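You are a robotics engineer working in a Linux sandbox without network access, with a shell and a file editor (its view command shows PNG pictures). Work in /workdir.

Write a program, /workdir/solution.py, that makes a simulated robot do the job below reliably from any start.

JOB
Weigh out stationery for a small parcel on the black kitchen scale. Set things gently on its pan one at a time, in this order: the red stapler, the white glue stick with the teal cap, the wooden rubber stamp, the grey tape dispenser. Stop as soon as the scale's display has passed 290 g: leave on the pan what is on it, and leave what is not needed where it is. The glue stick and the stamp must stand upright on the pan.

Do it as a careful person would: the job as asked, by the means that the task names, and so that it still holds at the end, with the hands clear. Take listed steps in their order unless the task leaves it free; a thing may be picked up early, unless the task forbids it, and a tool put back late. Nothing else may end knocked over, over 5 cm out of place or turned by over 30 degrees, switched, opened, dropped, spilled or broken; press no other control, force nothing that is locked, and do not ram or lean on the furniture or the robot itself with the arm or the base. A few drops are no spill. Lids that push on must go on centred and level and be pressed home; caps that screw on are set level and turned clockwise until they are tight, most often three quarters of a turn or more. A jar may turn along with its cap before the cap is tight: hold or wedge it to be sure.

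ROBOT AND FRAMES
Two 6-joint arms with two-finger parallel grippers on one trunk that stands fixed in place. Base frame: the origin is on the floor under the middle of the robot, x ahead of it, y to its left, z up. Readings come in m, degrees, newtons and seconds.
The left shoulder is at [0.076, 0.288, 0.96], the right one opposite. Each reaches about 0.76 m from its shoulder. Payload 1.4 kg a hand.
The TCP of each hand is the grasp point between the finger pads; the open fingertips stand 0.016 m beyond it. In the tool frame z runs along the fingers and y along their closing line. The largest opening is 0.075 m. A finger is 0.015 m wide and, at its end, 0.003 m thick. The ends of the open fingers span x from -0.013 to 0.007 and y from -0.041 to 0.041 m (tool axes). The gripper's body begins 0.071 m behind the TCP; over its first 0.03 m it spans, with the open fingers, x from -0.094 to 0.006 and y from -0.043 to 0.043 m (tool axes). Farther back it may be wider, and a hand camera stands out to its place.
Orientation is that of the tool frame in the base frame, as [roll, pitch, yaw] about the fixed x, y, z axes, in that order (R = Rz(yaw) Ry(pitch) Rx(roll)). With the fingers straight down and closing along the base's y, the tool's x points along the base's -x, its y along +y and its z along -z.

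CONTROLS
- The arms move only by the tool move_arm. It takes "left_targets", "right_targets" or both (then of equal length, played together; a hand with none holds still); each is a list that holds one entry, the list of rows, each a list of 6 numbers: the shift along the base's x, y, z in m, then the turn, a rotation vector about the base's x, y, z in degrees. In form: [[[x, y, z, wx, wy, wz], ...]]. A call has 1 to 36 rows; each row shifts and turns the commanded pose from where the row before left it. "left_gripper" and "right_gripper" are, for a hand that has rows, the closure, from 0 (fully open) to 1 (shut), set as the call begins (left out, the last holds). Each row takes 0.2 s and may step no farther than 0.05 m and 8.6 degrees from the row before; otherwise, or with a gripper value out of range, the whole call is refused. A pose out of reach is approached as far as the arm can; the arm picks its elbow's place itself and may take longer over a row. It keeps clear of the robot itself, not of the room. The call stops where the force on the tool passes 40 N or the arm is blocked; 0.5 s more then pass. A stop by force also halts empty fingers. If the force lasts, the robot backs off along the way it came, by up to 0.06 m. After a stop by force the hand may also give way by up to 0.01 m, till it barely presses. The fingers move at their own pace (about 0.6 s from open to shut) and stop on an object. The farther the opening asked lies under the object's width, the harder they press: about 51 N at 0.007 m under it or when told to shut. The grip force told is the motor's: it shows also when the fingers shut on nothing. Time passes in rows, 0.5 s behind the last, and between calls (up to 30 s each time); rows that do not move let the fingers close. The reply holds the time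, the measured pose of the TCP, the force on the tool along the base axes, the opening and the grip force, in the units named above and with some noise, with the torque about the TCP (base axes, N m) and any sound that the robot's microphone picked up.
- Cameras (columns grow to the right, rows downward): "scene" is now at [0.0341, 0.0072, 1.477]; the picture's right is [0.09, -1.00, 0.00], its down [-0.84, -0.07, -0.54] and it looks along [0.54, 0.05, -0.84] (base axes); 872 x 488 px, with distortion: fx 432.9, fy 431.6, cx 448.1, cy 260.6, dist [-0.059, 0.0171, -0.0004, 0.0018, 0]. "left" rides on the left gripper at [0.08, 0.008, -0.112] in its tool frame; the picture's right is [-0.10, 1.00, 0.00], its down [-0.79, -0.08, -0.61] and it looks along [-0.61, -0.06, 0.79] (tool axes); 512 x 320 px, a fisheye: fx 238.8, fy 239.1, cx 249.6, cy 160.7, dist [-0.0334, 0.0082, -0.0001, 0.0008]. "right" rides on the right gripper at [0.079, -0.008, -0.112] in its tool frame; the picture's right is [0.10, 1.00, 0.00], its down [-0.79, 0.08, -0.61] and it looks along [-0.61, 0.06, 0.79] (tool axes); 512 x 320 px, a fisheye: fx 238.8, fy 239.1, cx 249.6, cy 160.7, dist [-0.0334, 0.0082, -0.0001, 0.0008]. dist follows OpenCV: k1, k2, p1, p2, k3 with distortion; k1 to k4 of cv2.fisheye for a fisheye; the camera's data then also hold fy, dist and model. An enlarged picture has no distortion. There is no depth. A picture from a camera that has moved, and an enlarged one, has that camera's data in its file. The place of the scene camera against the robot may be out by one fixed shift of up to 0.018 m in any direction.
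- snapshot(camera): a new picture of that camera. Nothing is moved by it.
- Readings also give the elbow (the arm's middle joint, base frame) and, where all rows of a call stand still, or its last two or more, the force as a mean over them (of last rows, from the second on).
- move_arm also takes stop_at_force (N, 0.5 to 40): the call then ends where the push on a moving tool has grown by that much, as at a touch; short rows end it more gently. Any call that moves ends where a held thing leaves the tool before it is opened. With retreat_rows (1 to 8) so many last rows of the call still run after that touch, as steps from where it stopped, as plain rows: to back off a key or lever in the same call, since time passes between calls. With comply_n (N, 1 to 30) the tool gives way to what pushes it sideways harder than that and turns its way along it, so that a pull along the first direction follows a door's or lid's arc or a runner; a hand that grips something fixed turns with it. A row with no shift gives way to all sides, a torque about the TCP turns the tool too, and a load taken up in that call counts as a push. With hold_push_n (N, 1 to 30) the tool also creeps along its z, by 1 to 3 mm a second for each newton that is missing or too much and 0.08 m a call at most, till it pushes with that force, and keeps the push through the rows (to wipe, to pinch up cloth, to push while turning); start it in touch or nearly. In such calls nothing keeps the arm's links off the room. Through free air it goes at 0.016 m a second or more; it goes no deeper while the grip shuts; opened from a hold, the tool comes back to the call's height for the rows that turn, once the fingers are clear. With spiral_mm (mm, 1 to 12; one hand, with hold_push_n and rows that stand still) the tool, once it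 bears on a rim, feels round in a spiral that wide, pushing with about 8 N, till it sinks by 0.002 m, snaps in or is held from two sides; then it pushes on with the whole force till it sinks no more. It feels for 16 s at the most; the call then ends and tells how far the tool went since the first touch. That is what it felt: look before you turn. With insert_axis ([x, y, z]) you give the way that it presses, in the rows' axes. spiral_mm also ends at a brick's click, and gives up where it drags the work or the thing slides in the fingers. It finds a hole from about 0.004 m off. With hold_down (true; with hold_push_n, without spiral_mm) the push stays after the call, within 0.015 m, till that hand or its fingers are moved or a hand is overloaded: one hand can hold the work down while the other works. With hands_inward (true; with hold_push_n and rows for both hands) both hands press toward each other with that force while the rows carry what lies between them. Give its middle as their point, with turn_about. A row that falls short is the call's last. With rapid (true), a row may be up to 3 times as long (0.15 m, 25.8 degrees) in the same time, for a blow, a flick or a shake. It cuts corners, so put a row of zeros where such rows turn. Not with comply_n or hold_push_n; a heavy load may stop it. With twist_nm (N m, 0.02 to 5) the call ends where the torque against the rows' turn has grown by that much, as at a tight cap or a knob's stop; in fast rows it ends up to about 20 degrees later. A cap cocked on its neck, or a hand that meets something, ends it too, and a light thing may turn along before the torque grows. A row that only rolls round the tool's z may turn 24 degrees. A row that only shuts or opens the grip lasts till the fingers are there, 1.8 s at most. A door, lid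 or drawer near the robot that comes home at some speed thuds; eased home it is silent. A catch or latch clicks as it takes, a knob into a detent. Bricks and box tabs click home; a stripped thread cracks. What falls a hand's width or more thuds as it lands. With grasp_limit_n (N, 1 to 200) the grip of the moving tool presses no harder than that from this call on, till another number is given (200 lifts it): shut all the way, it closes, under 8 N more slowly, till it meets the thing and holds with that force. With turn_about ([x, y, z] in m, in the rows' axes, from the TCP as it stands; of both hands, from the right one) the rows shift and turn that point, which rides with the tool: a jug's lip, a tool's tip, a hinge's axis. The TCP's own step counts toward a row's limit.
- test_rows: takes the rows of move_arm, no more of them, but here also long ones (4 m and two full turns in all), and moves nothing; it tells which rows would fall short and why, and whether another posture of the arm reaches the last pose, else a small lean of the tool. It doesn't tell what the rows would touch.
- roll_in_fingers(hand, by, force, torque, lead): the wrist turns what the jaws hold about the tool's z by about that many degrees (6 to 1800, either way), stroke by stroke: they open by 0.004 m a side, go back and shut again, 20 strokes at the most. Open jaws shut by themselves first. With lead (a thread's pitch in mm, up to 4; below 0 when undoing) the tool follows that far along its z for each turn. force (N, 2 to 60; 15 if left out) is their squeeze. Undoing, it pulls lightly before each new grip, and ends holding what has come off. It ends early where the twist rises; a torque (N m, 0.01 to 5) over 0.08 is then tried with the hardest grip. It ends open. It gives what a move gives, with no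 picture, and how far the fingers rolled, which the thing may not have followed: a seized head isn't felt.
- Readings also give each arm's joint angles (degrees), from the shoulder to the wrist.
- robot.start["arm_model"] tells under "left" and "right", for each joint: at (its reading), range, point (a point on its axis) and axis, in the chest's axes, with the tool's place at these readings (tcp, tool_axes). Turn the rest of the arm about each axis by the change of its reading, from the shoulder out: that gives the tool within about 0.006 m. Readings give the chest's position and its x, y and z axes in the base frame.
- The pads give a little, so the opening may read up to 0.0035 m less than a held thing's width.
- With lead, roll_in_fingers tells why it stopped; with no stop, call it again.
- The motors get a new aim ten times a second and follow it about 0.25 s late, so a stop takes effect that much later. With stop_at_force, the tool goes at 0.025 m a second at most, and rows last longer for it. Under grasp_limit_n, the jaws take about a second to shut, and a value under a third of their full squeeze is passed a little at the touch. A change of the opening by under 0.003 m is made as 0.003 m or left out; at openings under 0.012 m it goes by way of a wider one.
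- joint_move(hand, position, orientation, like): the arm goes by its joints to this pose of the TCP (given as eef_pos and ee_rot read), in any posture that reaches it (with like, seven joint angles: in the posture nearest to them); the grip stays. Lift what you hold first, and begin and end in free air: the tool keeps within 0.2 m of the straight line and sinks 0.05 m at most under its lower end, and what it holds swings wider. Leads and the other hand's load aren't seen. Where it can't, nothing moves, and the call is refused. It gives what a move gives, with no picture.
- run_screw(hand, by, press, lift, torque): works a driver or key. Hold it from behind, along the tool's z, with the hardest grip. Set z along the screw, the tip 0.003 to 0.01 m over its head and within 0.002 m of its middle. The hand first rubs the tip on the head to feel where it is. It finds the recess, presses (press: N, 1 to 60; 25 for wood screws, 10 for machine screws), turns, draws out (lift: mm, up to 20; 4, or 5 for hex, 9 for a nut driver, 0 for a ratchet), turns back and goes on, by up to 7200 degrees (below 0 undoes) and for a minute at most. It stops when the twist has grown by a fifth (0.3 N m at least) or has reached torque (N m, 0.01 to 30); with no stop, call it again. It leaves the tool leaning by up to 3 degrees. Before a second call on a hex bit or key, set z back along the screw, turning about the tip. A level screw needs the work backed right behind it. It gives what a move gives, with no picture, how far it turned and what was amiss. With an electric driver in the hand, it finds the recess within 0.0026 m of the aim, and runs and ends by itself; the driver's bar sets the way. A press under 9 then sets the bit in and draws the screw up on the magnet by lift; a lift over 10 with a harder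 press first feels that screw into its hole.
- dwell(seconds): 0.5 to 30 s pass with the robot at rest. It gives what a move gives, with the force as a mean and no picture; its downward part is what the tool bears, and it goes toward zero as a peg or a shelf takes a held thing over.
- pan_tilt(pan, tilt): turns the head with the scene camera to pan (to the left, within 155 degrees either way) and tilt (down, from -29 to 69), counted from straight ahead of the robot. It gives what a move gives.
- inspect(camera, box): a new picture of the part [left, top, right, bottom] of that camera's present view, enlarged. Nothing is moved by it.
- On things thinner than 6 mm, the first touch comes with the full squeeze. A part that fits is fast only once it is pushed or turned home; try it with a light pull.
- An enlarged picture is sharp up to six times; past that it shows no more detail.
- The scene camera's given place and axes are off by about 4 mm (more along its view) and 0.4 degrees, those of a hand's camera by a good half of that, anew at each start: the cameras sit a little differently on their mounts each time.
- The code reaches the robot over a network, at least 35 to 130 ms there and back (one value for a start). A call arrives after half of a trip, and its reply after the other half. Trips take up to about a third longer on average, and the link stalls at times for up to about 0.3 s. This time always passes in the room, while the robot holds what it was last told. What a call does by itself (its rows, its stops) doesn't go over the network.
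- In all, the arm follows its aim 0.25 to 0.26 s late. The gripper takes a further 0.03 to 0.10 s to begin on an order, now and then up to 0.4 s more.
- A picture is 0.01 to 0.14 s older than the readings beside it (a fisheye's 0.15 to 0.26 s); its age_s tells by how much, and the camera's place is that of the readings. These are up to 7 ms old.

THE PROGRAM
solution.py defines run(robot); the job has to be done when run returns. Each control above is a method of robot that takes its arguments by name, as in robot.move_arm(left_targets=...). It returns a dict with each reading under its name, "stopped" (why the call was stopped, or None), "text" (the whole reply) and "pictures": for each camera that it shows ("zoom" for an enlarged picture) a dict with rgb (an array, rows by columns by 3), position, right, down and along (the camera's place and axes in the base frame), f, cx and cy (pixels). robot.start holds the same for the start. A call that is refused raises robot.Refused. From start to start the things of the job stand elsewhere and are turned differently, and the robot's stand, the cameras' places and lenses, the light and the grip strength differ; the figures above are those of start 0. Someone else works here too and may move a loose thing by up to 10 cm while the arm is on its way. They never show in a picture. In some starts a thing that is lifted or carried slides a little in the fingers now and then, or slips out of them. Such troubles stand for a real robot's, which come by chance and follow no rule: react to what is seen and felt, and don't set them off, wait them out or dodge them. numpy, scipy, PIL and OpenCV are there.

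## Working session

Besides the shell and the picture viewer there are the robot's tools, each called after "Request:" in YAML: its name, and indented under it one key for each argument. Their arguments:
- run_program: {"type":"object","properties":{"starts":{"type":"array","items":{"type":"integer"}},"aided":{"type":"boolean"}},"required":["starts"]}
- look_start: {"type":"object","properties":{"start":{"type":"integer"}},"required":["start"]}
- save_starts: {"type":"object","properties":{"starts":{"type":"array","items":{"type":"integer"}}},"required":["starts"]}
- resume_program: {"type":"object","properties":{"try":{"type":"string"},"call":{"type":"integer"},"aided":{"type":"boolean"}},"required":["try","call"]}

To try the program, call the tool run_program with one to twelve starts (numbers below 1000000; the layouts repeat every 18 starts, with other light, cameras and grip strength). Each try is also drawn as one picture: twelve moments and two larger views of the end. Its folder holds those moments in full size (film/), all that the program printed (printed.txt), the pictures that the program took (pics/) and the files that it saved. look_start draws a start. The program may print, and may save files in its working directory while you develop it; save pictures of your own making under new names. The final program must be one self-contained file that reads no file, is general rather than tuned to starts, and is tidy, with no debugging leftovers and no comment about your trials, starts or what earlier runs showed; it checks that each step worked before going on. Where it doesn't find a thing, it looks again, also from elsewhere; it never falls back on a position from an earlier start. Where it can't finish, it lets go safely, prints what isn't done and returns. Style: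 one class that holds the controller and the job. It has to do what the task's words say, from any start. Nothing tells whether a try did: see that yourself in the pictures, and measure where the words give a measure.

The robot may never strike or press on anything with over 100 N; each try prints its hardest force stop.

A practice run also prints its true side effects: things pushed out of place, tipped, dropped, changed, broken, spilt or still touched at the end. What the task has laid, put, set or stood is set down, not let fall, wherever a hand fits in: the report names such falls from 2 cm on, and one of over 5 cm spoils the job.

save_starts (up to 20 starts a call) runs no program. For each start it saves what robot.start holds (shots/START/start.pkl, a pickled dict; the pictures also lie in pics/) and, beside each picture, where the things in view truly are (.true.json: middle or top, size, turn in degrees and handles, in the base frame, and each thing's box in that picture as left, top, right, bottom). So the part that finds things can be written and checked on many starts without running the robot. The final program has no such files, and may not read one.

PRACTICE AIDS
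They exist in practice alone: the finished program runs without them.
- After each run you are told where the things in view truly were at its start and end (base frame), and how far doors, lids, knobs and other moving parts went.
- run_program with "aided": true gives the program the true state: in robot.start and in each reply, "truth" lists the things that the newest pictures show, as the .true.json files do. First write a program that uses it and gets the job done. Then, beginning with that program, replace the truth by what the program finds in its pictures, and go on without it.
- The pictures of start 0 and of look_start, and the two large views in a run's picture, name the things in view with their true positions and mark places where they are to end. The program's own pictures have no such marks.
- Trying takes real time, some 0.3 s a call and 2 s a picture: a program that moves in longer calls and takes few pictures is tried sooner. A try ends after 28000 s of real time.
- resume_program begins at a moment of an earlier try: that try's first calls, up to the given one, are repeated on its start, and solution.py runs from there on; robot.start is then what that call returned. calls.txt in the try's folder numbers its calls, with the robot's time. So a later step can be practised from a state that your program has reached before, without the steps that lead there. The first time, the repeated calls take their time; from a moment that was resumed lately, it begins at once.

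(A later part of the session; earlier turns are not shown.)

```bash
cd /workdir && ls -la . dev runs && cat dev/lib.py && cat dev/fit.py
```

```text
.:
total 40
drwxr-xr-x  7 agent agent  4096 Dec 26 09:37 .
drwxr-xr-x 22 root  root   4096 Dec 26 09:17 ..
drwxr-xr-x  2 agent agent  4096 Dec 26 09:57 dev
drwxr-xr-x  2 agent agent  4096 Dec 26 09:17 pics
drwxr-xr-x 16 agent agent  4096 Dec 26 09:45 runs
drwxr-xr-x 20 agent agent  4096 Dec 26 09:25 shots
-rw-r--r--  1 agent agent 11937 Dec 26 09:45 solution.py
drwxr-xr-x  3 agent agent  4096 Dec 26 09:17 start0

dev:
total 152920
drwxr-xr-x 2 agent agent      4096 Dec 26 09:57 .
drwxr-xr-x 7 agent agent      4096 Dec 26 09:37 ..
-rw-r--r-- 1 agent agent    381563 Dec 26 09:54 DISP.jpg
-rw-r--r-- 1 agent agent    845948 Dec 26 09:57 a.jpg
-rw-r--r-- 1 agent agent    373408 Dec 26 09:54 b.jpg
-rw-r--r-- 1 agent agent      4051 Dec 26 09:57 calviews.py
-rw-r--r-- 1 agent agent     16757 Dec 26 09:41 err.pkl
-rw-r--r-- 1 agent agent      1200 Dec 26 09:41 errmodel.py
-rw-r--r-- 1 agent agent      2178 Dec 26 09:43 errmodel2.py
-rw-r--r-- 1 agent agent      4296 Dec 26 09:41 fit.py
-rw-r--r-- 1 agent agent      2272 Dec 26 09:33 lib.py
-rw-r--r-- 1 agent agent      1018 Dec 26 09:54 logsheet.py
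-rw-r--r-- 1 agent agent   3966754 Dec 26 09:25 m0.png
-rw-r--r-- 1 agent agent   3724093 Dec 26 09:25 m1.png
-rw-r--r-- 1 agent agent   3944913 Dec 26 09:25 m2.png
-rw-r--r-- 1 agent agent       970 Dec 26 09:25 mont.py
-rw-r--r-- 1 agent agent      9405 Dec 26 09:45 probe2_head.py
-rw-r--r-- 1 agent agent      3486 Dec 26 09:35 probe_head.py
-rw-r--r-- 1 agent agent       799 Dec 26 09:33 reach.py
-rw-r--r-- 1 agent agent       364 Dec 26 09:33 rect.py
-rw-r--r-- 1 agent agent      1557 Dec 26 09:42 scalepar.py
-rw-r--r-- 1 agent agent       885 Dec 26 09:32 sheet.py
-rw-r--r-- 1 agent agent 143239849 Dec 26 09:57 views.pkl

runs:
total 64
drwxr-xr-x 16 agent agent 4096 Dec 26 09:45 .
drwxr-xr-x  7 agent agent 4096 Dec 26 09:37 ..
drwxr-xr-x  4 agent agent 4096 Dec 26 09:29 002_start0
drwxr-xr-x  4 agent agent 4096 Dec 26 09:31 003_start2
drwxr-xr-x  4 agent agent 4096 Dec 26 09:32 004_start2
drwxr-xr-x  4 agent agent 4096 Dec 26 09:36 005_start10
drwxr-xr-x  4 agent agent 4096 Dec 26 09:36 005_start13
drwxr-xr-x  4 agent agent 4096 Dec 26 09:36 005_start2
drwxr-xr-x  4 agent agent 4096 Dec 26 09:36 005_start8
drwxr-xr-x  4 agent agent 4096 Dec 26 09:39 006_start10
drwxr-xr-x  4 agent agent 4096 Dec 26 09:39 006_start13
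drwxr-xr-x  4 agent agent 4096 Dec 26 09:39 006_start2
drwxr-xr-x  4 agent agent 4096 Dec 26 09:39 006_start8
drwxr-xr-x  4 agent agent 4096 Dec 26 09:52 007_start12
drwxr-xr-x  4 agent agent 4096 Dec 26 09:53 007_start13
drwxr-xr-x  4 agent agent 4096 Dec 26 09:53 007_start8
import json, pickle, glob, os
import numpy as np, cv2
from scipy.spatial.transform import Rotation as Rot
def load(path):
    pic = json.load(open(path[:-4]+'.json'))
    for k in ('position','right','down','along'): pic[k]=np.array(pic[k])
    pic['rgb'] = cv2.imread(path)[:,:,::-1].copy()
    return pic
def proj(pic, P):
    A = np.array([pic['right'], pic['down'], pic['along']])
    c = (np.atleast_2d(P) - pic['position']) @ A.T
    if pic.get('model') == 'fisheye':
        r = np.hypot(c[:,0], c[:,1]); th = np.arctan2(r, c[:,2]); k = pic['dist']
        td = th*(1+k[0]*th**2+k[1]*th**4+k[2]*th**6+k[3]*th**8)
        x, y = c[:,0]*td/r, c[:,1]*td/r
    else:
        x, y = c[:,0]/c[:,2], c[:,1]/c[:,2]
        if 'dist' in pic:
            k1,k2,p1,p2,k3 = pic['dist']; r2 = x*x+y*y; g = 1+k1*r2+k2*r2**2+k3*r2**3
            x, y = x*g+2*p1*x*y+p2*(r2+2*x*x), y*g+p1*(r2+2*y*y)+2*p2*x*y
    return np.c_[pic['f']*x+pic['cx'], pic.get('fy', pic['f'])*y+pic['cy']]
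class Arm:
    def __init__(s, model, chest):
        idx=[0,1,3,4,5,6]
        s.q0=np.radians(np.array(model['at'])[idx]); s.lim=np.radians(np.array(model['range'])[idx])
        s.P=np.array(model['point'])[idx]+chest; s.A=np.array(model['axis'])[idx]; s.A/=np.linalg.norm(s.A,axis=1)[:,None]
        s.tcp=np.array(model['tcp'])+chest; s.R0=Rot.from_matrix(np.array(model['tool_axes']).T).as_matrix()
    def fk(s,q):
        R=np.eye(3); t=np.zeros(3); pts=[]; ax=[]
        for i in range(6):
            pts.append(R@s.P[i]+t); ax.append(R@s.A[i])
            Ri=cv2.Rodrigues(s.A[i]*(q[i]-s.q0[i]))[0]
            t=t+R@(s.P[i]-Ri@s.P[i]); R=R@Ri
        return R@s.tcp+t, R@s.R0, np.array(pts), np.array(ax)
    def ik(s,p,R,q=None):
        q=s.q0.copy() if q is None else q.copy()
        for it in range(60):
            p1,R1,pts,ax=s.fk(q)
            e=np.r_[p-p1,0.2*cv2.Rodrigues(R@R1.T)[0].ravel()]
            if np.abs(e).max()<1e-4: return q
            J=np.vstack([np.cross(ax,p1-pts).T,0.2*ax.T])
            d=J.T@np.linalg.solve(J@J.T+1e-4*np.eye(6),e)
            q=np.clip(q+d*min(1,0.4/np.abs(d).max()),s.lim[:,0],s.lim[:,1])
        return None
DOWN=np.diag([-1.,1,-1])
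def tool(head,tilt):
    return Rot.from_euler('yz',[-tilt,head],degrees=True).as_matrix()@DOWN
from lib import *
from scipy.ndimage import map_coordinates, gaussian_filter1d
def rrect(a,b,r,zs,n=6,c=(0,0)):
    t=np.linspace(0,np.pi/2,n); P=[]
    for k,(sx,sy) in enumerate(((1,1),(-1,1),(-1,-1),(1,-1))):
        for z in zs: P.append(np.c_[c[0]+sx*(a-r)+r*np.cos(t+k*np.pi/2),c[1]+sy*(b-r)+r*np.sin(t+k*np.pi/2),np.full(n,z)])
    return np.vstack(P)
def outline(pic,W,step):
    uv=proj(pic,W); h=cv2.convexHull(uv.astype('f'),returnPoints=False).ravel()
    a,b=h,np.roll(h,-1); e=uv[b]-uv[a]; L=np.linalg.norm(e,axis=1); cum=np.r_[0,np.cumsum(L)]
    s=np.arange(step/2,cum[-1],step); k=np.searchsorted(cum,s)-1; t=((s-cum[k])/L[k])[:,None]
    P=W[a[k]]*(1-t)+W[b[k]]*t; n=np.c_[e[k,1],-e[k,0]]/L[k][:,None]
    return P,n
def search(img,uv,n,reach,sig=1.0):
    s=np.arange(-reach-3,reach+3.01,0.5); tn=np.c_[-n[:,1],n[:,0]]
    prof=0
    for o in (-1.5,0,1.5):
        X=uv[:,None]+s[None,:,None]*n[:,None]+o*tn[:,None]
        prof=prof+cv2.remap(img,X[...,0].astype('f'),X[...,1].astype('f'),cv2.INTER_LINEAR,borderMode=cv2.BORDER_REPLICATE)/3
    g=-gaussian_filter1d(prof,2*sig,axis=1,order=1)*2
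    k=np.argmax((g*np.exp(-0.3*(s/reach)**2))[:,6:-6],axis=1)+6; i=np.arange(len(k))
    a,b,c=g[i,k-1],g[i,k],g[i,k+1]
    d=s[k]+0.5*np.clip(0.5*(a-c)/np.minimum(a-2*b+c,-1e-9),-1,1)
    return d,b
def jac(pic,P,n,c):
    A=np.array([pic['right'],pic['down'],pic['along']]); q=(P-pic['position'])@A.T
    g=np.c_[n[:,0],n[:,1],-(n[:,0]*q[:,0]+n[:,1]*q[:,1])/q[:,2]]*pic['f']/q[:,2:]
    g=g@A
    return np.c_[g,np.cross(P-c,g)]
def fit_scale(pic,S,par=(0.085,0.11,0.02,-0.086,0.03,0.012,0.018,0.003),draw=False):
    g=pic['rgb'].astype('f').mean(2); g/=np.percentile(g,80)
    parts=[(rrect(par[1],par[0],par[2],[0.018-par[7],0.018]),-g),(rrect(par[5],par[4],1e-5,[par[6]],2,(par[3],0)),g)]
    R=np.eye(3); t=np.array(S,float)
    # coarse
    P,n=outline(pic,parts[0][0]+t,8); uv=proj(pic,P); gs=cv2.GaussianBlur(g,(0,0),2); gx,gy=cv2.Sobel(gs,-1,1,0),cv2.Sobel(gs,-1,0,1)
    sh=np.mgrid[-50:51:2,-50:51:2].reshape(2,-1).T; X=np.clip(uv[None]+sh[:,None],0,[g.shape[1]-1,g.shape[0]-1]).astype(int)
    sc=np.clip(gx[X[...,1],X[...,0]]*n[:,0]+gy[X[...,1],X[...,0]]*n[:,1],-.3,.3).sum(1); b=sh[sc.argmax()]
    z=(t-pic['position'])@pic['along']; t=t+z/pic['f']*(b[0]*pic['right']+b[1]*pic['down'])
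    for reach in (16,12,8,5,4,3,3,3):
        Js,ds,ws,dr=[],[],[],[]
        for j,(M,img) in enumerate(parts):
            P,n=outline(pic,M@R.T+t,5 if j==0 else 3); uv=proj(pic,P); d,st=search(img,uv,n,reach)
            ok=(uv>3).all(1)&(uv[:,0]<g.shape[1]-4)&(uv[:,1]<g.shape[0]-4)
            w=np.clip(st/np.percentile(st,85),0,1)**2*ok
            if j==0: w=w*np.where((P-t)@R[:,2]>0.0175,1,0.05)
            Js.append(jac(pic,P,n,t)); ds.append(d); ws.append(w); dr.append(uv)
        J,d,w=np.vstack(Js),np.concatenate(ds),np.concatenate(ws); x=np.zeros(6)
        for k in range(6):
            r=d-J@x; W=w/(1+(r/(reach/6))**2)
            H=J.T@(J*W[:,None])+np.diag([1e3]*3+[50]*3); x=np.linalg.solve(H,J.T@(W*d))
        t=t+x[:3]; R=cv2.Rodrigues(x[3:])[0]@R
    res=np.sqrt((W*r*r).sum()/W.sum()); cost=(w*np.log1p((r/0.5)**2)).sum()/w.sum()
    if draw:
        im=pic['rgb'][:,:,::-1].copy()
        for p,ww in zip(np.vstack(dr),W): cv2.circle(im,(int(p[0]*8),int(p[1]*8)),8,(0,int(255*ww),int(255*(1-ww))),-1,shift=3)
        return R,t,cost,im
    return R,t,cost
if __name__=='__main__':
    np.set_printoptions(precision=1,suppress=True,linewidth=200)
    out=[]
    for run in sorted(glob.glob('runs/006*')):
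        log=pickle.load(open(run+'/log.pkl','rb')); print(run)
        S=np.array([t for t in log[0]['truth'] if t['name']=='kitchen scale pan'][0]['top'])-[0.018,0,0.018]
        for e in log:
            if e['tag']!='scale': continue
            h=e['cam']; R,t,res=fit_scale(e['pic'],S)
            p=np.array(e['r'][h+'_eef_pos']); pt=R.T@(p-t)+S; w=Rot.from_matrix(R.T).as_rotvec(degrees=True)
            Rt=Rot.from_euler('xyz',e['r'][h+'_ee_rot'],degrees=True).as_matrix()
            q=np.array(e['r'][h+'_joint angles'])[[0,1,3,4,5,6]]
            print(h[0],q.round(),'dp',(pt-p)*1000,'w',w,'w_tool',Rt.T@w,'%.2f'%res)
            out.append(dict(run=run,h=h,q=q,dp=pt-p,w=w,res=res))
    pickle.dump(out,open('dev/err.pkl','wb'))
```

View /workdir/dev/a.jpg

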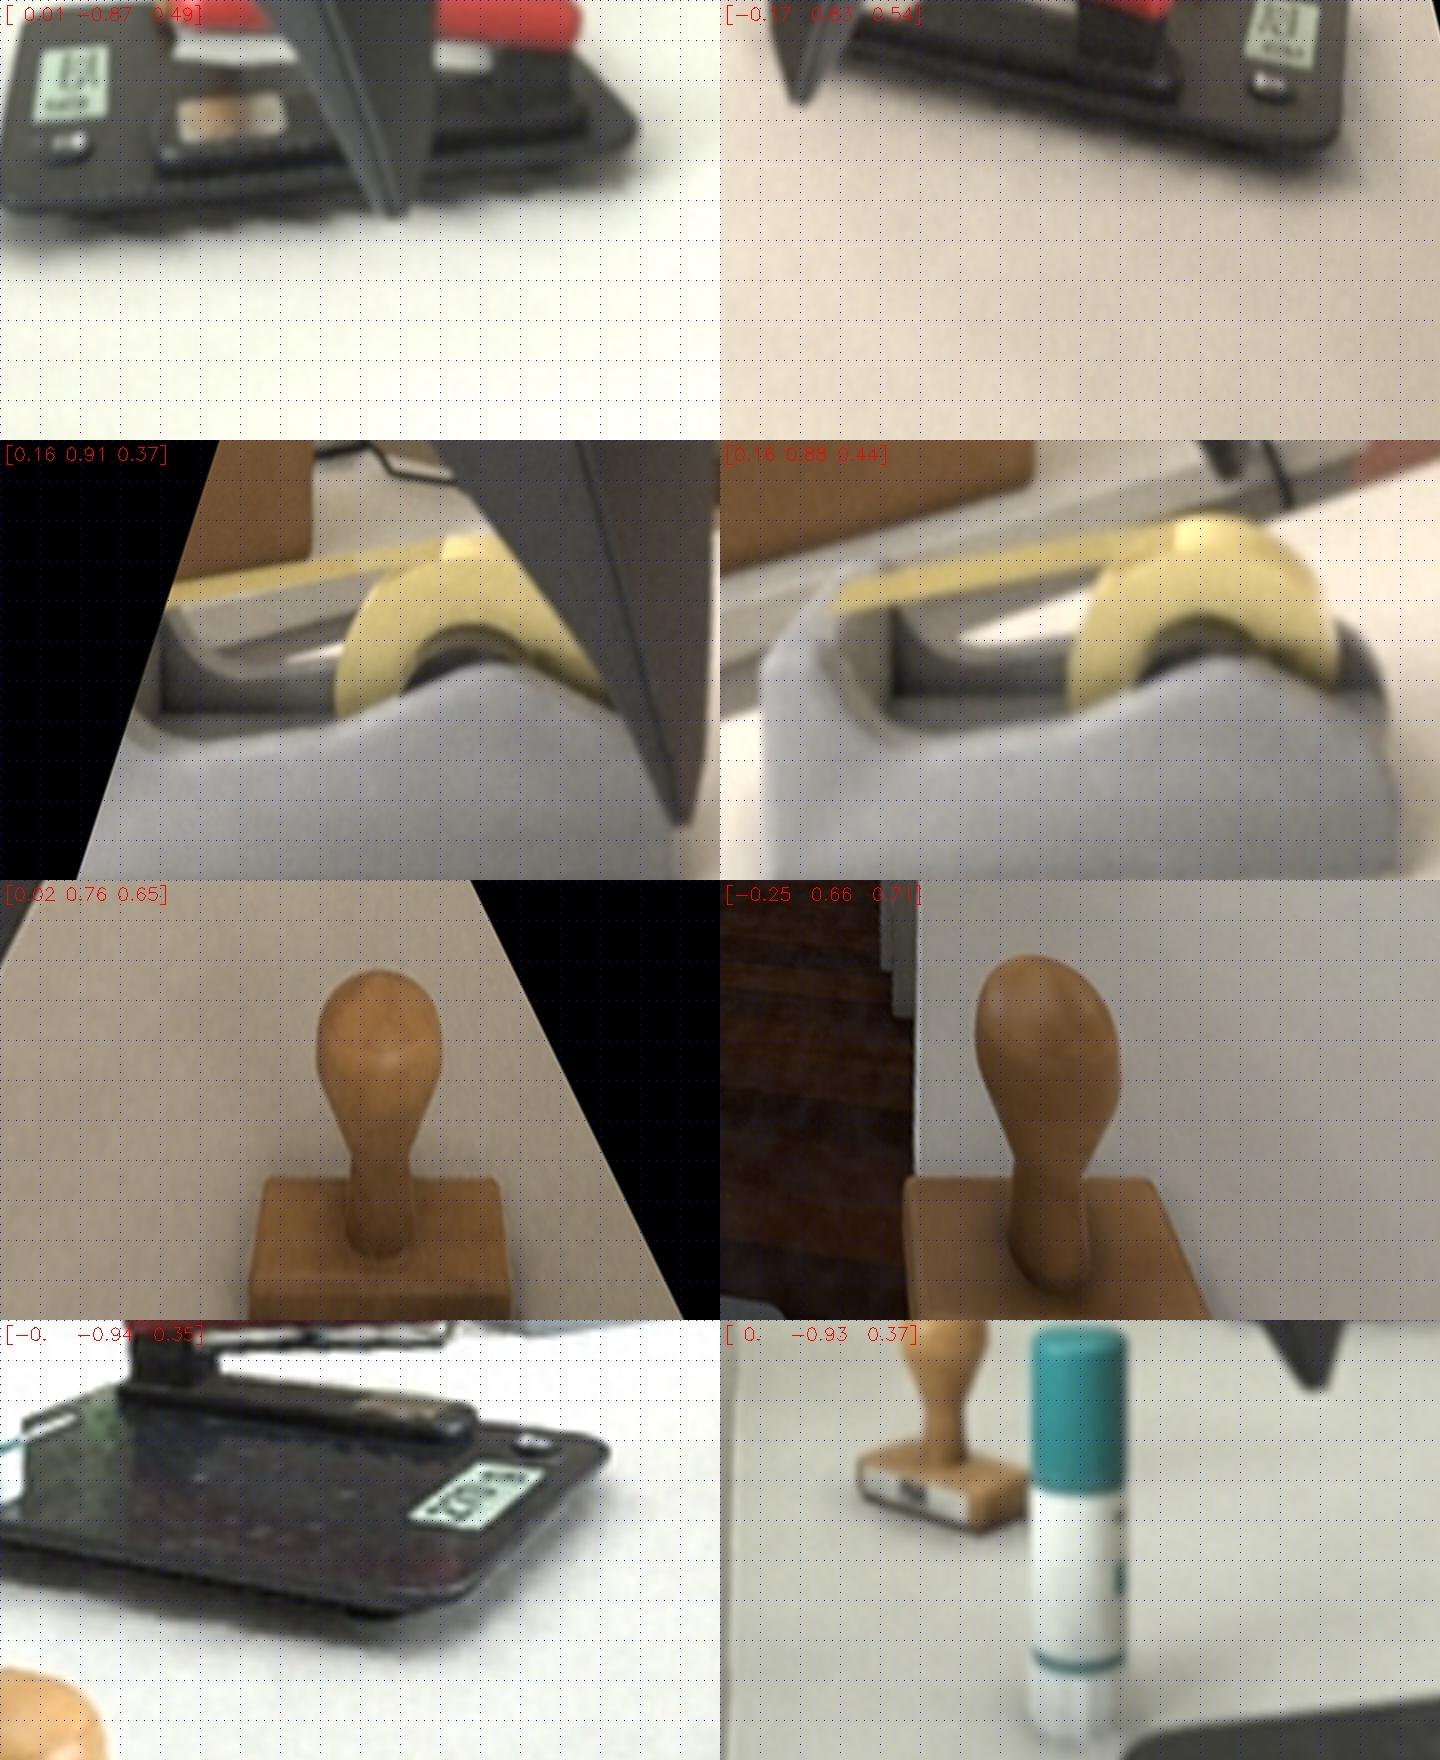

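```bash
cd /workdir && cat dev/calviews.py && cat solution.py && cat dev/logsheet.py dev/sheet.py
```

```text
# offline: calibrated views with true object poses, for shape modelling
from fit import *
PAR=(0.0845,0.1095,0.0195,-0.086,0.03,0.012,0.019,0.003)
out=[]
for run in sorted(glob.glob('runs/00[67]*')):
    log=pickle.load(open(run+'/log.pkl','rb')); st=run.split('start')[-1]
    d=pickle.load(open(f'shots/{st}/start.pkl','rb'))
    T={}
    for c in ['scene','left','right']:
        for t in json.load(open(f'shots/{st}/pics/000_{c}.true.json'))['things']: T[t['name']]=t
    S=np.array(T['kitchen scale']['centre'])-[0,0,0.009]
    def corrected(pic,R,t):
        p=dict(pic); p['position']=R.T@(pic['position']-t)+S
        for k in('right','down','along'): p[k]=R.T@pic[k]
        return p
    for h in ('left','right','scene'):
        if h=='scene':
            E=[e for e in log if e['tag']=='kitchen scale pan']
            if not E: continue
            pic=dict(E[0]['pic']); pic['rgb']=(pic['rgb']/255.)**2.2; R,t,res=fit_scale(pic,S,PAR)
            for e in log:
                if e['cam']=='scene' and e['tag'] in T: 
                    p=dict(e['pic']); p['position']=p['position']-(t-S); out.append(dict(run=run,cam=h,tag=e['tag'],pic=p,T=T))
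            continue
        arm=Arm(d['arm_model'][h],np.array(d['chest position'])); A=[];b=[]
        def JJ(e):
            q=np.radians(np.array(e['r'][h+'_joint angles'])[[0,1,3,4,5,6]]); p,R,pts,ax=arm.fk(q)
            M=np.zeros((6,3)); M[:3]=R
            return np.c_[np.vstack([np.cross(ax,p-pts).T,ax.T]),M]
        for e in log:
            if e['cam']!=h or e['tag']!='scale': continue
            pic=dict(e['pic']); pic['rgb']=(pic['rgb']/255.)**2.2; R,t,res=fit_scale(pic,S,PAR)
            p=np.array(e['r'][h+'_eef_pos']); dp=R.T@(p-t)+S-p
            if res>0.2 or np.abs(dp).max()>0.035: continue
            A.append(JJ(e)); b.append(np.r_[dp,Rot.from_matrix(R.T).as_rotvec()])
            out.append(dict(run=run,cam=h,tag='scale',pic=corrected(e['pic'],R,t),T=T,raw=e))
        w=np.tile([1/0.002]*3+[1/np.radians(0.3)]*3,len(b)); A=np.vstack(A); b=np.concatenate(b)
        x=np.linalg.lstsq(np.vstack([A*w[:,None],np.diag([1/np.radians(3)]*6+[1/0.003]*3)]),np.r_[b*w,np.zeros(9)],rcond=None)[0]
        r=(b-A@x).reshape(-1,6); print(run,h,len(r),(np.sqrt((r**2).mean(0))*[1e3,1e3,1e3,57,57,57]).round(1),(x[6:]*1000).round(1))
        for e in log:
            if e['cam']==h and e['tag'].split()[-1] in ('far','above','near','at'):
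                v=JJ(e)@x; R=cv2.Rodrigues(v[3:])[0]; p0=np.array(e['r'][h+'_eef_pos']); p=dict(e['pic'])
                p['position']=p0+v[:3]+R@(p['position']-p0)
                for k in('right','down','along'): p[k]=R@p[k]
                out.append(dict(run=run,cam=h,tag=e['tag'],pic=p,T=T,raw=e))
pickle.dump(out,open('dev/views.pkl','wb'))
# side views rectified onto each thing's middle plane
rows=[]
for n in ('stapler','tape dispenser','rubber stamp','glue stick'):
    c=[]
    for v in out:
        t=v['T'][n]; C=np.array(t['centre']); C[2]=0.74; R=Rot.from_euler('z',t['yaw'],degrees=True).as_matrix()
        l=R.T@(v['pic']['position']-C-[0,0,.04]); dist=np.linalg.norm(l); uv=proj(v['pic'],C+[0,0,0.04])[0]
        if v['cam']=='scene' or not(60<uv[0]<450 and 40<uv[1]<330): continue
        if n=='glue stick': R=Rot.from_euler('z',np.arctan2(*(v['pic']['position']-C)[1::-1])+np.pi/2).as_matrix(); l=R.T@(v['pic']['position']-C-[0,0,.04])
        c.append((-abs(l[1])/dist+dist*0.3,v,C,R,l/dist))
    c.sort(key=lambda a:a[0]); ims=[]
    for _,v,C,R,l in c[:2]:
        X,Z=np.meshgrid(np.arange(-.09,.09,1/4000),np.arange(.1,-.01,-1/4000))
        uv=proj(v['pic'],np.c_[X.ravel(),0*X.ravel(),Z.ravel()]@R.T+C).reshape(*X.shape,2).astype('f')
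        im=cv2.remap(v['pic']['rgb'][:,:,::-1].copy(),uv[...,0],uv[...,1],cv2.INTER_CUBIC)
        for k in range(0,720,40): im[::8,k]=(255,0,0)
        for k in range(0,440,40): im[k,::8]=(255,0,0)
        cv2.putText(im,str(l.round(2)),(5,20),0,.6,(0,0,255),1); ims.append(im[:440,:720])
    rows.append(np.hstack(ims))
cv2.imwrite('dev/a.jpg',np.vstack(rows))
import time, pickle, json
import numpy as np, cv2
from scipy.spatial.transform import Rotation as Rot
def proj(pic, P):
    A = np.array([pic['right'], pic['down'], pic['along']])
    c = (np.atleast_2d(P) - pic['position']) @ A.T
    if pic.get('model') == 'fisheye':
        r = np.hypot(c[:,0], c[:,1]); th = np.arctan2(r, c[:,2]); k = pic['dist']
        td = th*(1+k[0]*th**2+k[1]*th**4+k[2]*th**6+k[3]*th**8)
        x, y = c[:,0]*td/r, c[:,1]*td/r
    else:
        x, y = c[:,0]/c[:,2], c[:,1]/c[:,2]
        if 'dist' in pic:
            k1,k2,p1,p2,k3 = pic['dist']; r2 = x*x+y*y; g = 1+k1*r2+k2*r2**2+k3*r2**3
            x, y = x*g+2*p1*x*y+p2*(r2+2*x*x), y*g+p1*(r2+2*y*y)+2*p2*x*y
    return np.c_[pic['f']*x+pic['cx'], pic.get('fy', pic['f'])*y+pic['cy']]
class Arm:
    def __init__(s, model, chest):
        idx=[0,1,3,4,5,6]
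        s.q0=np.radians(np.array(model['at'])[idx]); s.lim=np.radians(np.array(model['range'])[idx])
        s.P=np.array(model['point'])[idx]+chest; s.A=np.array(model['axis'])[idx]; s.A/=np.linalg.norm(s.A,axis=1)[:,None]
        s.tcp=np.array(model['tcp'])+chest; s.R0=Rot.from_matrix(np.array(model['tool_axes']).T).as_matrix()
    def fk(s,q):
        R=np.eye(3); t=np.zeros(3); pts=[]; ax=[]
        for i in range(6):
            pts.append(R@s.P[i]+t); ax.append(R@s.A[i])
            Ri=cv2.Rodrigues(s.A[i]*(q[i]-s.q0[i]))[0]
            t=t+R@(s.P[i]-Ri@s.P[i]); R=R@Ri
        return R@s.tcp+t, R@s.R0, np.array(pts), np.array(ax)
    def ik(s,p,R,q=None):
        q=s.q0.copy() if q is None else q.copy()
        for it in range(60):
            p1,R1,pts,ax=s.fk(q)
            e=np.r_[p-p1,0.2*cv2.Rodrigues(R@R1.T)[0].ravel()]
            if np.abs(e).max()<1e-4: return q
            J=np.vstack([np.cross(ax,p1-pts).T,0.2*ax.T])
            d=J.T@np.linalg.solve(J@J.T+1e-4*np.eye(6),e)
            q=np.clip(q+d*min(1,0.4/np.abs(d).max()),s.lim[:,0],s.lim[:,1])
        return None
DOWN=np.diag([-1.,1,-1])
def tool(head,tilt):
    return Rot.from_euler('yz',[-tilt,head],degrees=True).as_matrix()@DOWN
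class Bot:
    def __init__(s, robot):
        s.robot=robot; s.r=robot.start; s.log=[]
        s.arm={h:Arm(robot.start['arm_model'][h], np.array(robot.start['chest position'])) for h in ('left','right')}
    def pose(s,h):
        return np.array(s.r[h+'_eef_pos']), Rot.from_euler('xyz', s.r[h+'_ee_rot'], degrees=True).as_matrix()
    def rows(s,h,p,R,step=0.04,n=None):
        p0,R0=s.pose(h); d=np.array(p)-p0; w=Rot.from_matrix(R@R0.T).as_rotvec(degrees=True)
        n=n or max(1,int(np.ceil(max(np.linalg.norm(d)/step,np.linalg.norm(w)/8))))
        return [[list(map(float,np.r_[d,w]/n))]*n]
    def go(s,h,p,R,step=0.04,**k):
        s.r=s.robot.move_arm(**{h+'_targets':s.rows(h,p,R,step)},**k)
        if s.r['stopped']: print('STOP',s.r['stopped'])
        return s.r
    def grip(s,h,c,n=4,**k):
        s.r=s.robot.move_arm(**{h+'_targets':[[[0]*6]*n],h+'_gripper':c},**k)
        return s.r
    def park(s):
        s.r=s.robot.move_arm(left_targets=s.rows('left',[0.2,0.36,1.0],DOWN,n=10), right_targets=s.rows('right',[0.2,-0.40,1.0],DOWN,n=10))
    def look(s,cam,box,tag=None):
        z=s.robot.inspect(camera=cam,box=[int(b) for b in box])
        s.log.append(dict(cam=cam,tag=tag,pic=z['pictures']['zoom'],truth=z.get('truth'),r={k:v for k,v in s.r.items() if k not in('pictures','truth','text','arm_model')}))
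        return z
    def save(s):
        pickle.dump(s.log,open('log.pkl','wb'))
from scipy.ndimage import map_coordinates, gaussian_filter1d
def rrect(a,b,r,zs,n=6,c=(0,0)):
    t=np.linspace(0,np.pi/2,n); P=[]
    for k,(sx,sy) in enumerate(((1,1),(-1,1),(-1,-1),(1,-1))):
        for z in zs: P.append(np.c_[c[0]+sx*(a-r)+r*np.cos(t+k*np.pi/2),c[1]+sy*(b-r)+r*np.sin(t+k*np.pi/2),np.full(n,z)])
    return np.vstack(P)
def outline(pic,W,step):
    uv=proj(pic,W); h=cv2.convexHull(uv.astype('f'),returnPoints=False).ravel()
    a,b=h,np.roll(h,-1); e=uv[b]-uv[a]; L=np.linalg.norm(e,axis=1); cum=np.r_[0,np.cumsum(L)]
    s=np.arange(step/2,cum[-1],step); k=np.searchsorted(cum,s)-1; t=((s-cum[k])/L[k])[:,None]
    P=W[a[k]]*(1-t)+W[b[k]]*t; n=np.c_[e[k,1],-e[k,0]]/L[k][:,None]
    return P,n
def search(img,uv,n,reach,sig=1.0):
    s=np.arange(-reach-3,reach+3.01,0.5); tn=np.c_[-n[:,1],n[:,0]]
    prof=0
    for o in (-1.5,0,1.5):
        X=uv[:,None]+s[None,:,None]*n[:,None]+o*tn[:,None]
        prof=prof+cv2.remap(img,X[...,0].astype('f'),X[...,1].astype('f'),cv2.INTER_LINEAR,borderMode=cv2.BORDER_REPLICATE)/3
    g=-gaussian_filter1d(prof,2*sig,axis=1,order=1)*2
    k=np.argmax((g*np.exp(-0.3*(s/reach)**2))[:,6:-6],axis=1)+6; i=np.arange(len(k))
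    a,b,c=g[i,k-1],g[i,k],g[i,k+1]
    d=s[k]+0.5*np.clip(0.5*(a-c)/np.minimum(a-2*b+c,-1e-9),-1,1)
    return d,b
def jac(pic,P,n,c):
    A=np.array([pic['right'],pic['down'],pic['along']]); q=(P-pic['position'])@A.T
    g=np.c_[n[:,0],n[:,1],-(n[:,0]*q[:,0]+n[:,1]*q[:,1])/q[:,2]]*pic['f']/q[:,2:]
    g=g@A
    return np.c_[g,np.cross(P-c,g)]
def fit_scale(pic,S,par=(0.0845,0.1095,0.0195,-0.086,0.03,0.012,0.019,0.003),draw=False):
    g=pic['rgb'].astype('f').mean(2); g/=np.percentile(g,80)
    parts=[(rrect(par[1],par[0],par[2],[0.018-par[7],0.018]),-g),(rrect(par[5],par[4],1e-5,[par[6]],2,(par[3],0)),g)]
    R=np.eye(3); t=np.array(S,float)
    # coarse
    P,n=outline(pic,parts[0][0]+t,8); uv=proj(pic,P); gs=cv2.GaussianBlur(g,(0,0),2); gx,gy=cv2.Sobel(gs,-1,1,0),cv2.Sobel(gs,-1,0,1)
    sh=np.mgrid[-50:51:2,-50:51:2].reshape(2,-1).T; X=np.clip(uv[None]+sh[:,None],0,[g.shape[1]-1,g.shape[0]-1]).astype(int)
    sc=np.clip(gx[X[...,1],X[...,0]]*n[:,0]+gy[X[...,1],X[...,0]]*n[:,1],-.3,.3).sum(1); b=sh[sc.argmax()]
    z=(t-pic['position'])@pic['along']; t=t+z/pic['f']*(b[0]*pic['right']+b[1]*pic['down'])
    for reach in (16,12,8,5,4,3,3,3):
        Js,ds,ws,dr=[],[],[],[]
        for j,(M,img) in enumerate(parts):
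            P,n=outline(pic,M@R.T+t,5 if j==0 else 3); uv=proj(pic,P); d,st=search(img,uv,n,reach)
            ok=(uv>3).all(1)&(uv[:,0]<g.shape[1]-4)&(uv[:,1]<g.shape[0]-4)
            w=np.clip(st/np.percentile(st,85),0,1)**2*ok
            if j==0: w=w*np.where((P-t)@R[:,2]>0.0175,1,0.05)
            Js.append(jac(pic,P,n,t)); ds.append(d); ws.append(w); dr.append(uv)
        J,d,w=np.vstack(Js),np.concatenate(ds),np.concatenate(ws); x=np.zeros(6)
        for k in range(6):
            r=d-J@x; W=w/(1+(r/(reach/6))**2)
            H=J.T@(J*W[:,None])+np.diag([1e3]*3+[50]*3); x=np.linalg.solve(H,J.T@(W*d))
        t=t+x[:3]; R=cv2.Rodrigues(x[3:])[0]@R
    res=np.sqrt((W*r*r).sum()/W.sum()); cost=(w*np.log1p((r/0.5)**2)).sum()/w.sum()
    if draw:
        im=pic['rgb'][:,:,::-1].copy()
        for p,ww in zip(np.vstack(dr),W): cv2.circle(im,(int(p[0]*8),int(p[1]*8)),8,(0,int(255*ww),int(255*(1-ww))),-1,shift=3)
        return R,t,cost,im
    return R,t,cost

class Bot2(Bot):
    def __init__(s,robot):
        super().__init__(robot)
        s.cmd={h:s.pose(h) for h in s.arm}; s.x={h:np.zeros(6) for h in s.arm}; s.obs={h:[] for h in s.arm}
    def q(s,h): return np.radians(np.array(s.r[h+'_joint angles'])[[0,1,3,4,5,6]])
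    def rows(s,h,p,R,step=0.04,n=None):
        p0,R0=s.cmd[h]; d=np.array(p)-p0; w=Rot.from_matrix(R@R0.T).as_rotvec(degrees=True)
        n=n or max(1,int(np.ceil(max(np.linalg.norm(d)/step,np.linalg.norm(w)/8))))
        s.cmd[h]=(np.array(p),R)
        return [[list(map(float,np.r_[d,w]/n))]*n]
    def toread(s,h,p,R):
        q=s.arm[h].ik(np.array(p),R,s.q(h))
        if q is None: print('NO IK',p); return np.array(p),R
        return s.arm[h].fk(q-s.x[h])[:2]
    def move(s,h,p,R,step=0.04,fix=0):
        p,R=s.toread(h,p,R); s.go(h,p,R,step)
        for k in range(fix+1):
            p1,R1=s.pose(h); e=p-p1; w=Rot.from_matrix(R@R1.T).as_rotvec()
            if fix: print('   err',np.round(e*1000,1),np.round(np.degrees(w),1))
            if k==fix or np.linalg.norm(e)<0.001: break
            s.go(h,s.cmd[h][0]+e,cv2.Rodrigues(w)[0]@s.cmd[h][1])
    def calib(s,h,S,n=4):
        sg=1 if h=='left' else -1
        rng=np.random.default_rng(1); base=np.array([0.06,0.3*sg]); k=0; A=[]; b=[]
        while k<n:
            head=np.degrees(np.arctan2(S[1]-base[1],S[0]-base[0]))+rng.uniform(-50,50); tilt=rng.uniform(0,35)
            R=tool(head,tilt); view=R@np.array([-0.25,0,0.97]); cam=S-view*rng.uniform(0.27,0.40); p=cam-R@[0.08,0,-0.112]
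            q=s.arm[h].ik(p,R)
            if q is None or p[2]<0.93 or p[0]<0.27 or cam[0]<0.2 or q[2]<0.5 or p[1]*sg<-0.13 or p[1]*sg>0.36 or p[2]>1.05: continue
            if (q<s.arm[h].lim[:,0]+0.1).any() or (q>s.arm[h].lim[:,1]-0.1).any(): continue
            s.go(h,p,R); pic=dict(s.look(h,[100,0,400,210],'scale')['pictures']['zoom']); pic['rgb']=(pic['rgb']/255.)**2.2
            Rs,t,res=fit_scale(pic,S); p=s.pose(h)[0]; dp=Rs.T@(p-t)+S-p
            if res>0.2 or np.abs(dp).max()>0.04: print('bad',res,dp); continue
            k+=1; p,R,pts,ax=s.arm[h].fk(s.q(h)); A.append(np.vstack([np.cross(ax,p-pts).T,ax.T])); b.append(np.r_[dp,Rot.from_matrix(Rs.T).as_rotvec()])
        w=np.tile([1/0.002]*3+[1/np.radians(0.3)]*3,n); A=np.vstack(A); b=np.concatenate(b)
        s.x[h]=np.linalg.lstsq(np.vstack([A*w[:,None],np.eye(6)/np.radians(3)]),np.r_[b*w,np.zeros(6)],rcond=None)[0]
        print(h,'dq',np.degrees(s.x[h]).round(1),np.abs((b-A@s.x[h]).reshape(-1,6)).max(0).round(4))
def run(robot):
    b=Bot2(robot); b.park()
    robot.pan_tilt(pan=-10,tilt=58)
    r=robot.snapshot(camera='scene'); pic=r['pictures']['scene']
    T={t['name']:t for t in r['truth']}
    S=np.array(T['kitchen scale pan']['top'])-[0.018,0,0.018]
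    c=proj(pic,S+[-0.086,0,0.018])[0]; dbox=[c[0]-60,c[1]-35,c[0]+60,c[1]+35]
    def truth(n):
        for t in robot.snapshot(camera='scene')['truth']: T[t['name']]=t
        return T[n]
    for h in ('left','right'):
        b.calib(h,S); b.go(h,[0.2,0.38 if h=='left' else -0.38,1.0],DOWN)
    try:
      for n,h,z,place,ph in (('stapler','right',0.042,(0.018,-0.06),0),('glue stick','left',0.072,(0.07,0.058),-25),('rubber stamp','left',0.061,(-0.02,0.06),-25),('tape dispenser','right',0.035,(0.018,0.003),0)):
        t=truth(n); C=np.array(t['centre']); C[2]=0.74+z; tilt=30
        az=np.degrees(np.arctan2(C[1]-(0.3 if h=='left' else -0.3),C[0]-0.06))
        head=az if n=='glue stick' else (t['yaw']+(ph if n=='rubber stamp' else 0)-az+90)%180-90+az
        R=tool(head,tilt); print(n,'head',head,'az',az)
        for dh,tl in ((-45,40),(45,15)):
            R2=tool(az+dh,tl); p=C-R2@[-0.02,0,0.07]; p[2]=max(p[2],0.88)
            if b.arm[h].ik(p,R2) is not None:
                b.move(h,p+[0,0,0.03],R2); b.look(h,[100,0,400,230],n+' far')
        b.move(h,C+[0,0,0.12],R); b.look(h,[100,0,400,230],n+' above')
        b.move(h,C+[0,0,0.045],R,fix=2); b.look(h,[100,0,400,230],n+' near')
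        b.move(h,C,R,0.015,fix=2); b.look(h,[100,0,400,230],n+' at')
        if n=='stapler':
            c2=proj(pic,C+[0,0,0.06])[0]; b.look('scene',[c2[0]-70,c2[1]-70,c2[0]+70,c2[1]+70],'hand')
        b.grip(h,1.0,6,grasp_limit_n=30); print('grip',b.r[h+'_grip_width'],b.r[h+'_grip_force'])
        b.look(h,[100,0,400,230],n+' shut')
        b.move(h,C+[0,0,0.11],R,0.02); b.look(h,[100,0,400,230],n+' lifted'); w=b.r[h+'_grip_width']; print('grip',w,b.r[h+'_grip_force'])
        P=S+[place[0],place[1],0.018+z]; R=tool(ph,tilt)
        b.move(h,P+[0,0,0.10],R,0.03); b.move(h,P+[0,0,0.02],R,0.015,fix=1); b.look(h,[100,0,400,230],n+' hover')
        for dz in (0.004,0.001,-0.002):
            b.move(h,P+[0,0,dz],R,0.005,fix=1); b.look('scene',dbox,n+' disp'); print(dz,b.r[h+'_force'])
        b.grip(h,1-min(0.075,w+0.014)/0.075,4); b.look(h,[100,0,400,230],n+' free')
        b.move(h,P+[0,0,0.11],R,0.02); b.grip(h,0,1)
        b.go(h,[0.2,0.38 if h=='left' else -0.38,1.0],DOWN)
        b.look('scene',dbox,n+' weight'); print(truth(n))
    finally:
        b.save()
import sys,pickle,cv2,numpy as np,re,glob
out,cols,size,pat=sys.argv[1],int(sys.argv[2]),tuple(map(int,sys.argv[3].split('x'))),sys.argv[4]
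ims=[]
for run in sys.argv[5:]:
    for i,e in enumerate(pickle.load(open(run+'/log.pkl','rb'))):
        if e.get('pic') is None or not re.search(pat,e['cam']+' '+str(e['tag'])): continue
        im=e['pic']['rgb'][:,:,::-1].copy()
        if 'DISP' in out: im=im[im.shape[0]//4:-im.shape[0]//4,im.shape[1]//4:-im.shape[1]//4]
        if e['cam']!='scene': im=im[::-1,::-1]
        k=min(size[0]/im.shape[1],size[1]/im.shape[0]); im=cv2.resize(im,None,fx=k,fy=k,interpolation=cv2.INTER_AREA)
        t=np.zeros((size[1],size[0],3),'u1'); t[:im.shape[0],:im.shape[1]]=im[:size[1],:size[0]]
        cv2.putText(t,'%s:%d %s'%(run.split('start')[-1],i,e['tag']),(2,11),0,0.4,(0,255,255),1); ims.append(t)
while len(ims)%cols: ims.append(ims[0]*0)
cv2.imwrite(out,np.vstack([np.hstack(ims[i:i+cols]) for i in range(0,len(ims),cols)]),[cv2.IMWRITE_JPEG_QUALITY,88]); print(len(ims))
import sys, cv2, numpy as np
def sheet(files, out, cols, size=None):
    ims=[]
    for f in files:
        im=cv2.imread(f)
        if size:
            k=min(size[0]/im.shape[1], size[1]/im.shape[0]); im=cv2.resize(im,None,fx=k,fy=k,interpolation=cv2.INTER_AREA if k<1 else cv2.INTER_LINEAR)
        cv2.putText(im,f.split('/')[1][:12]+' '+f.split('/')[-1][:-4],(4,14),0,0.45,(0,255,255),1)
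        ims.append(im)
    H=max(i.shape[0] for i in ims); W=max(i.shape[1] for i in ims)
    rows=(len(ims)+cols-1)//cols
    m=np.zeros((rows*H,cols*W,3),np.uint8)
    for i,im in enumerate(ims):
        m[i//cols*H:i//cols*H+im.shape[0], i%cols*W:i%cols*W+im.shape[1]]=im
    cv2.imwrite(out,m,[cv2.IMWRITE_JPEG_QUALITY,90])
if __name__=='__main__':
    size=None if sys.argv[3]=='0' else tuple(map(int,sys.argv[3].split('x')))
    sheet(sys.argv[4:], sys.argv[1], int(sys.argv[2]), size)
```

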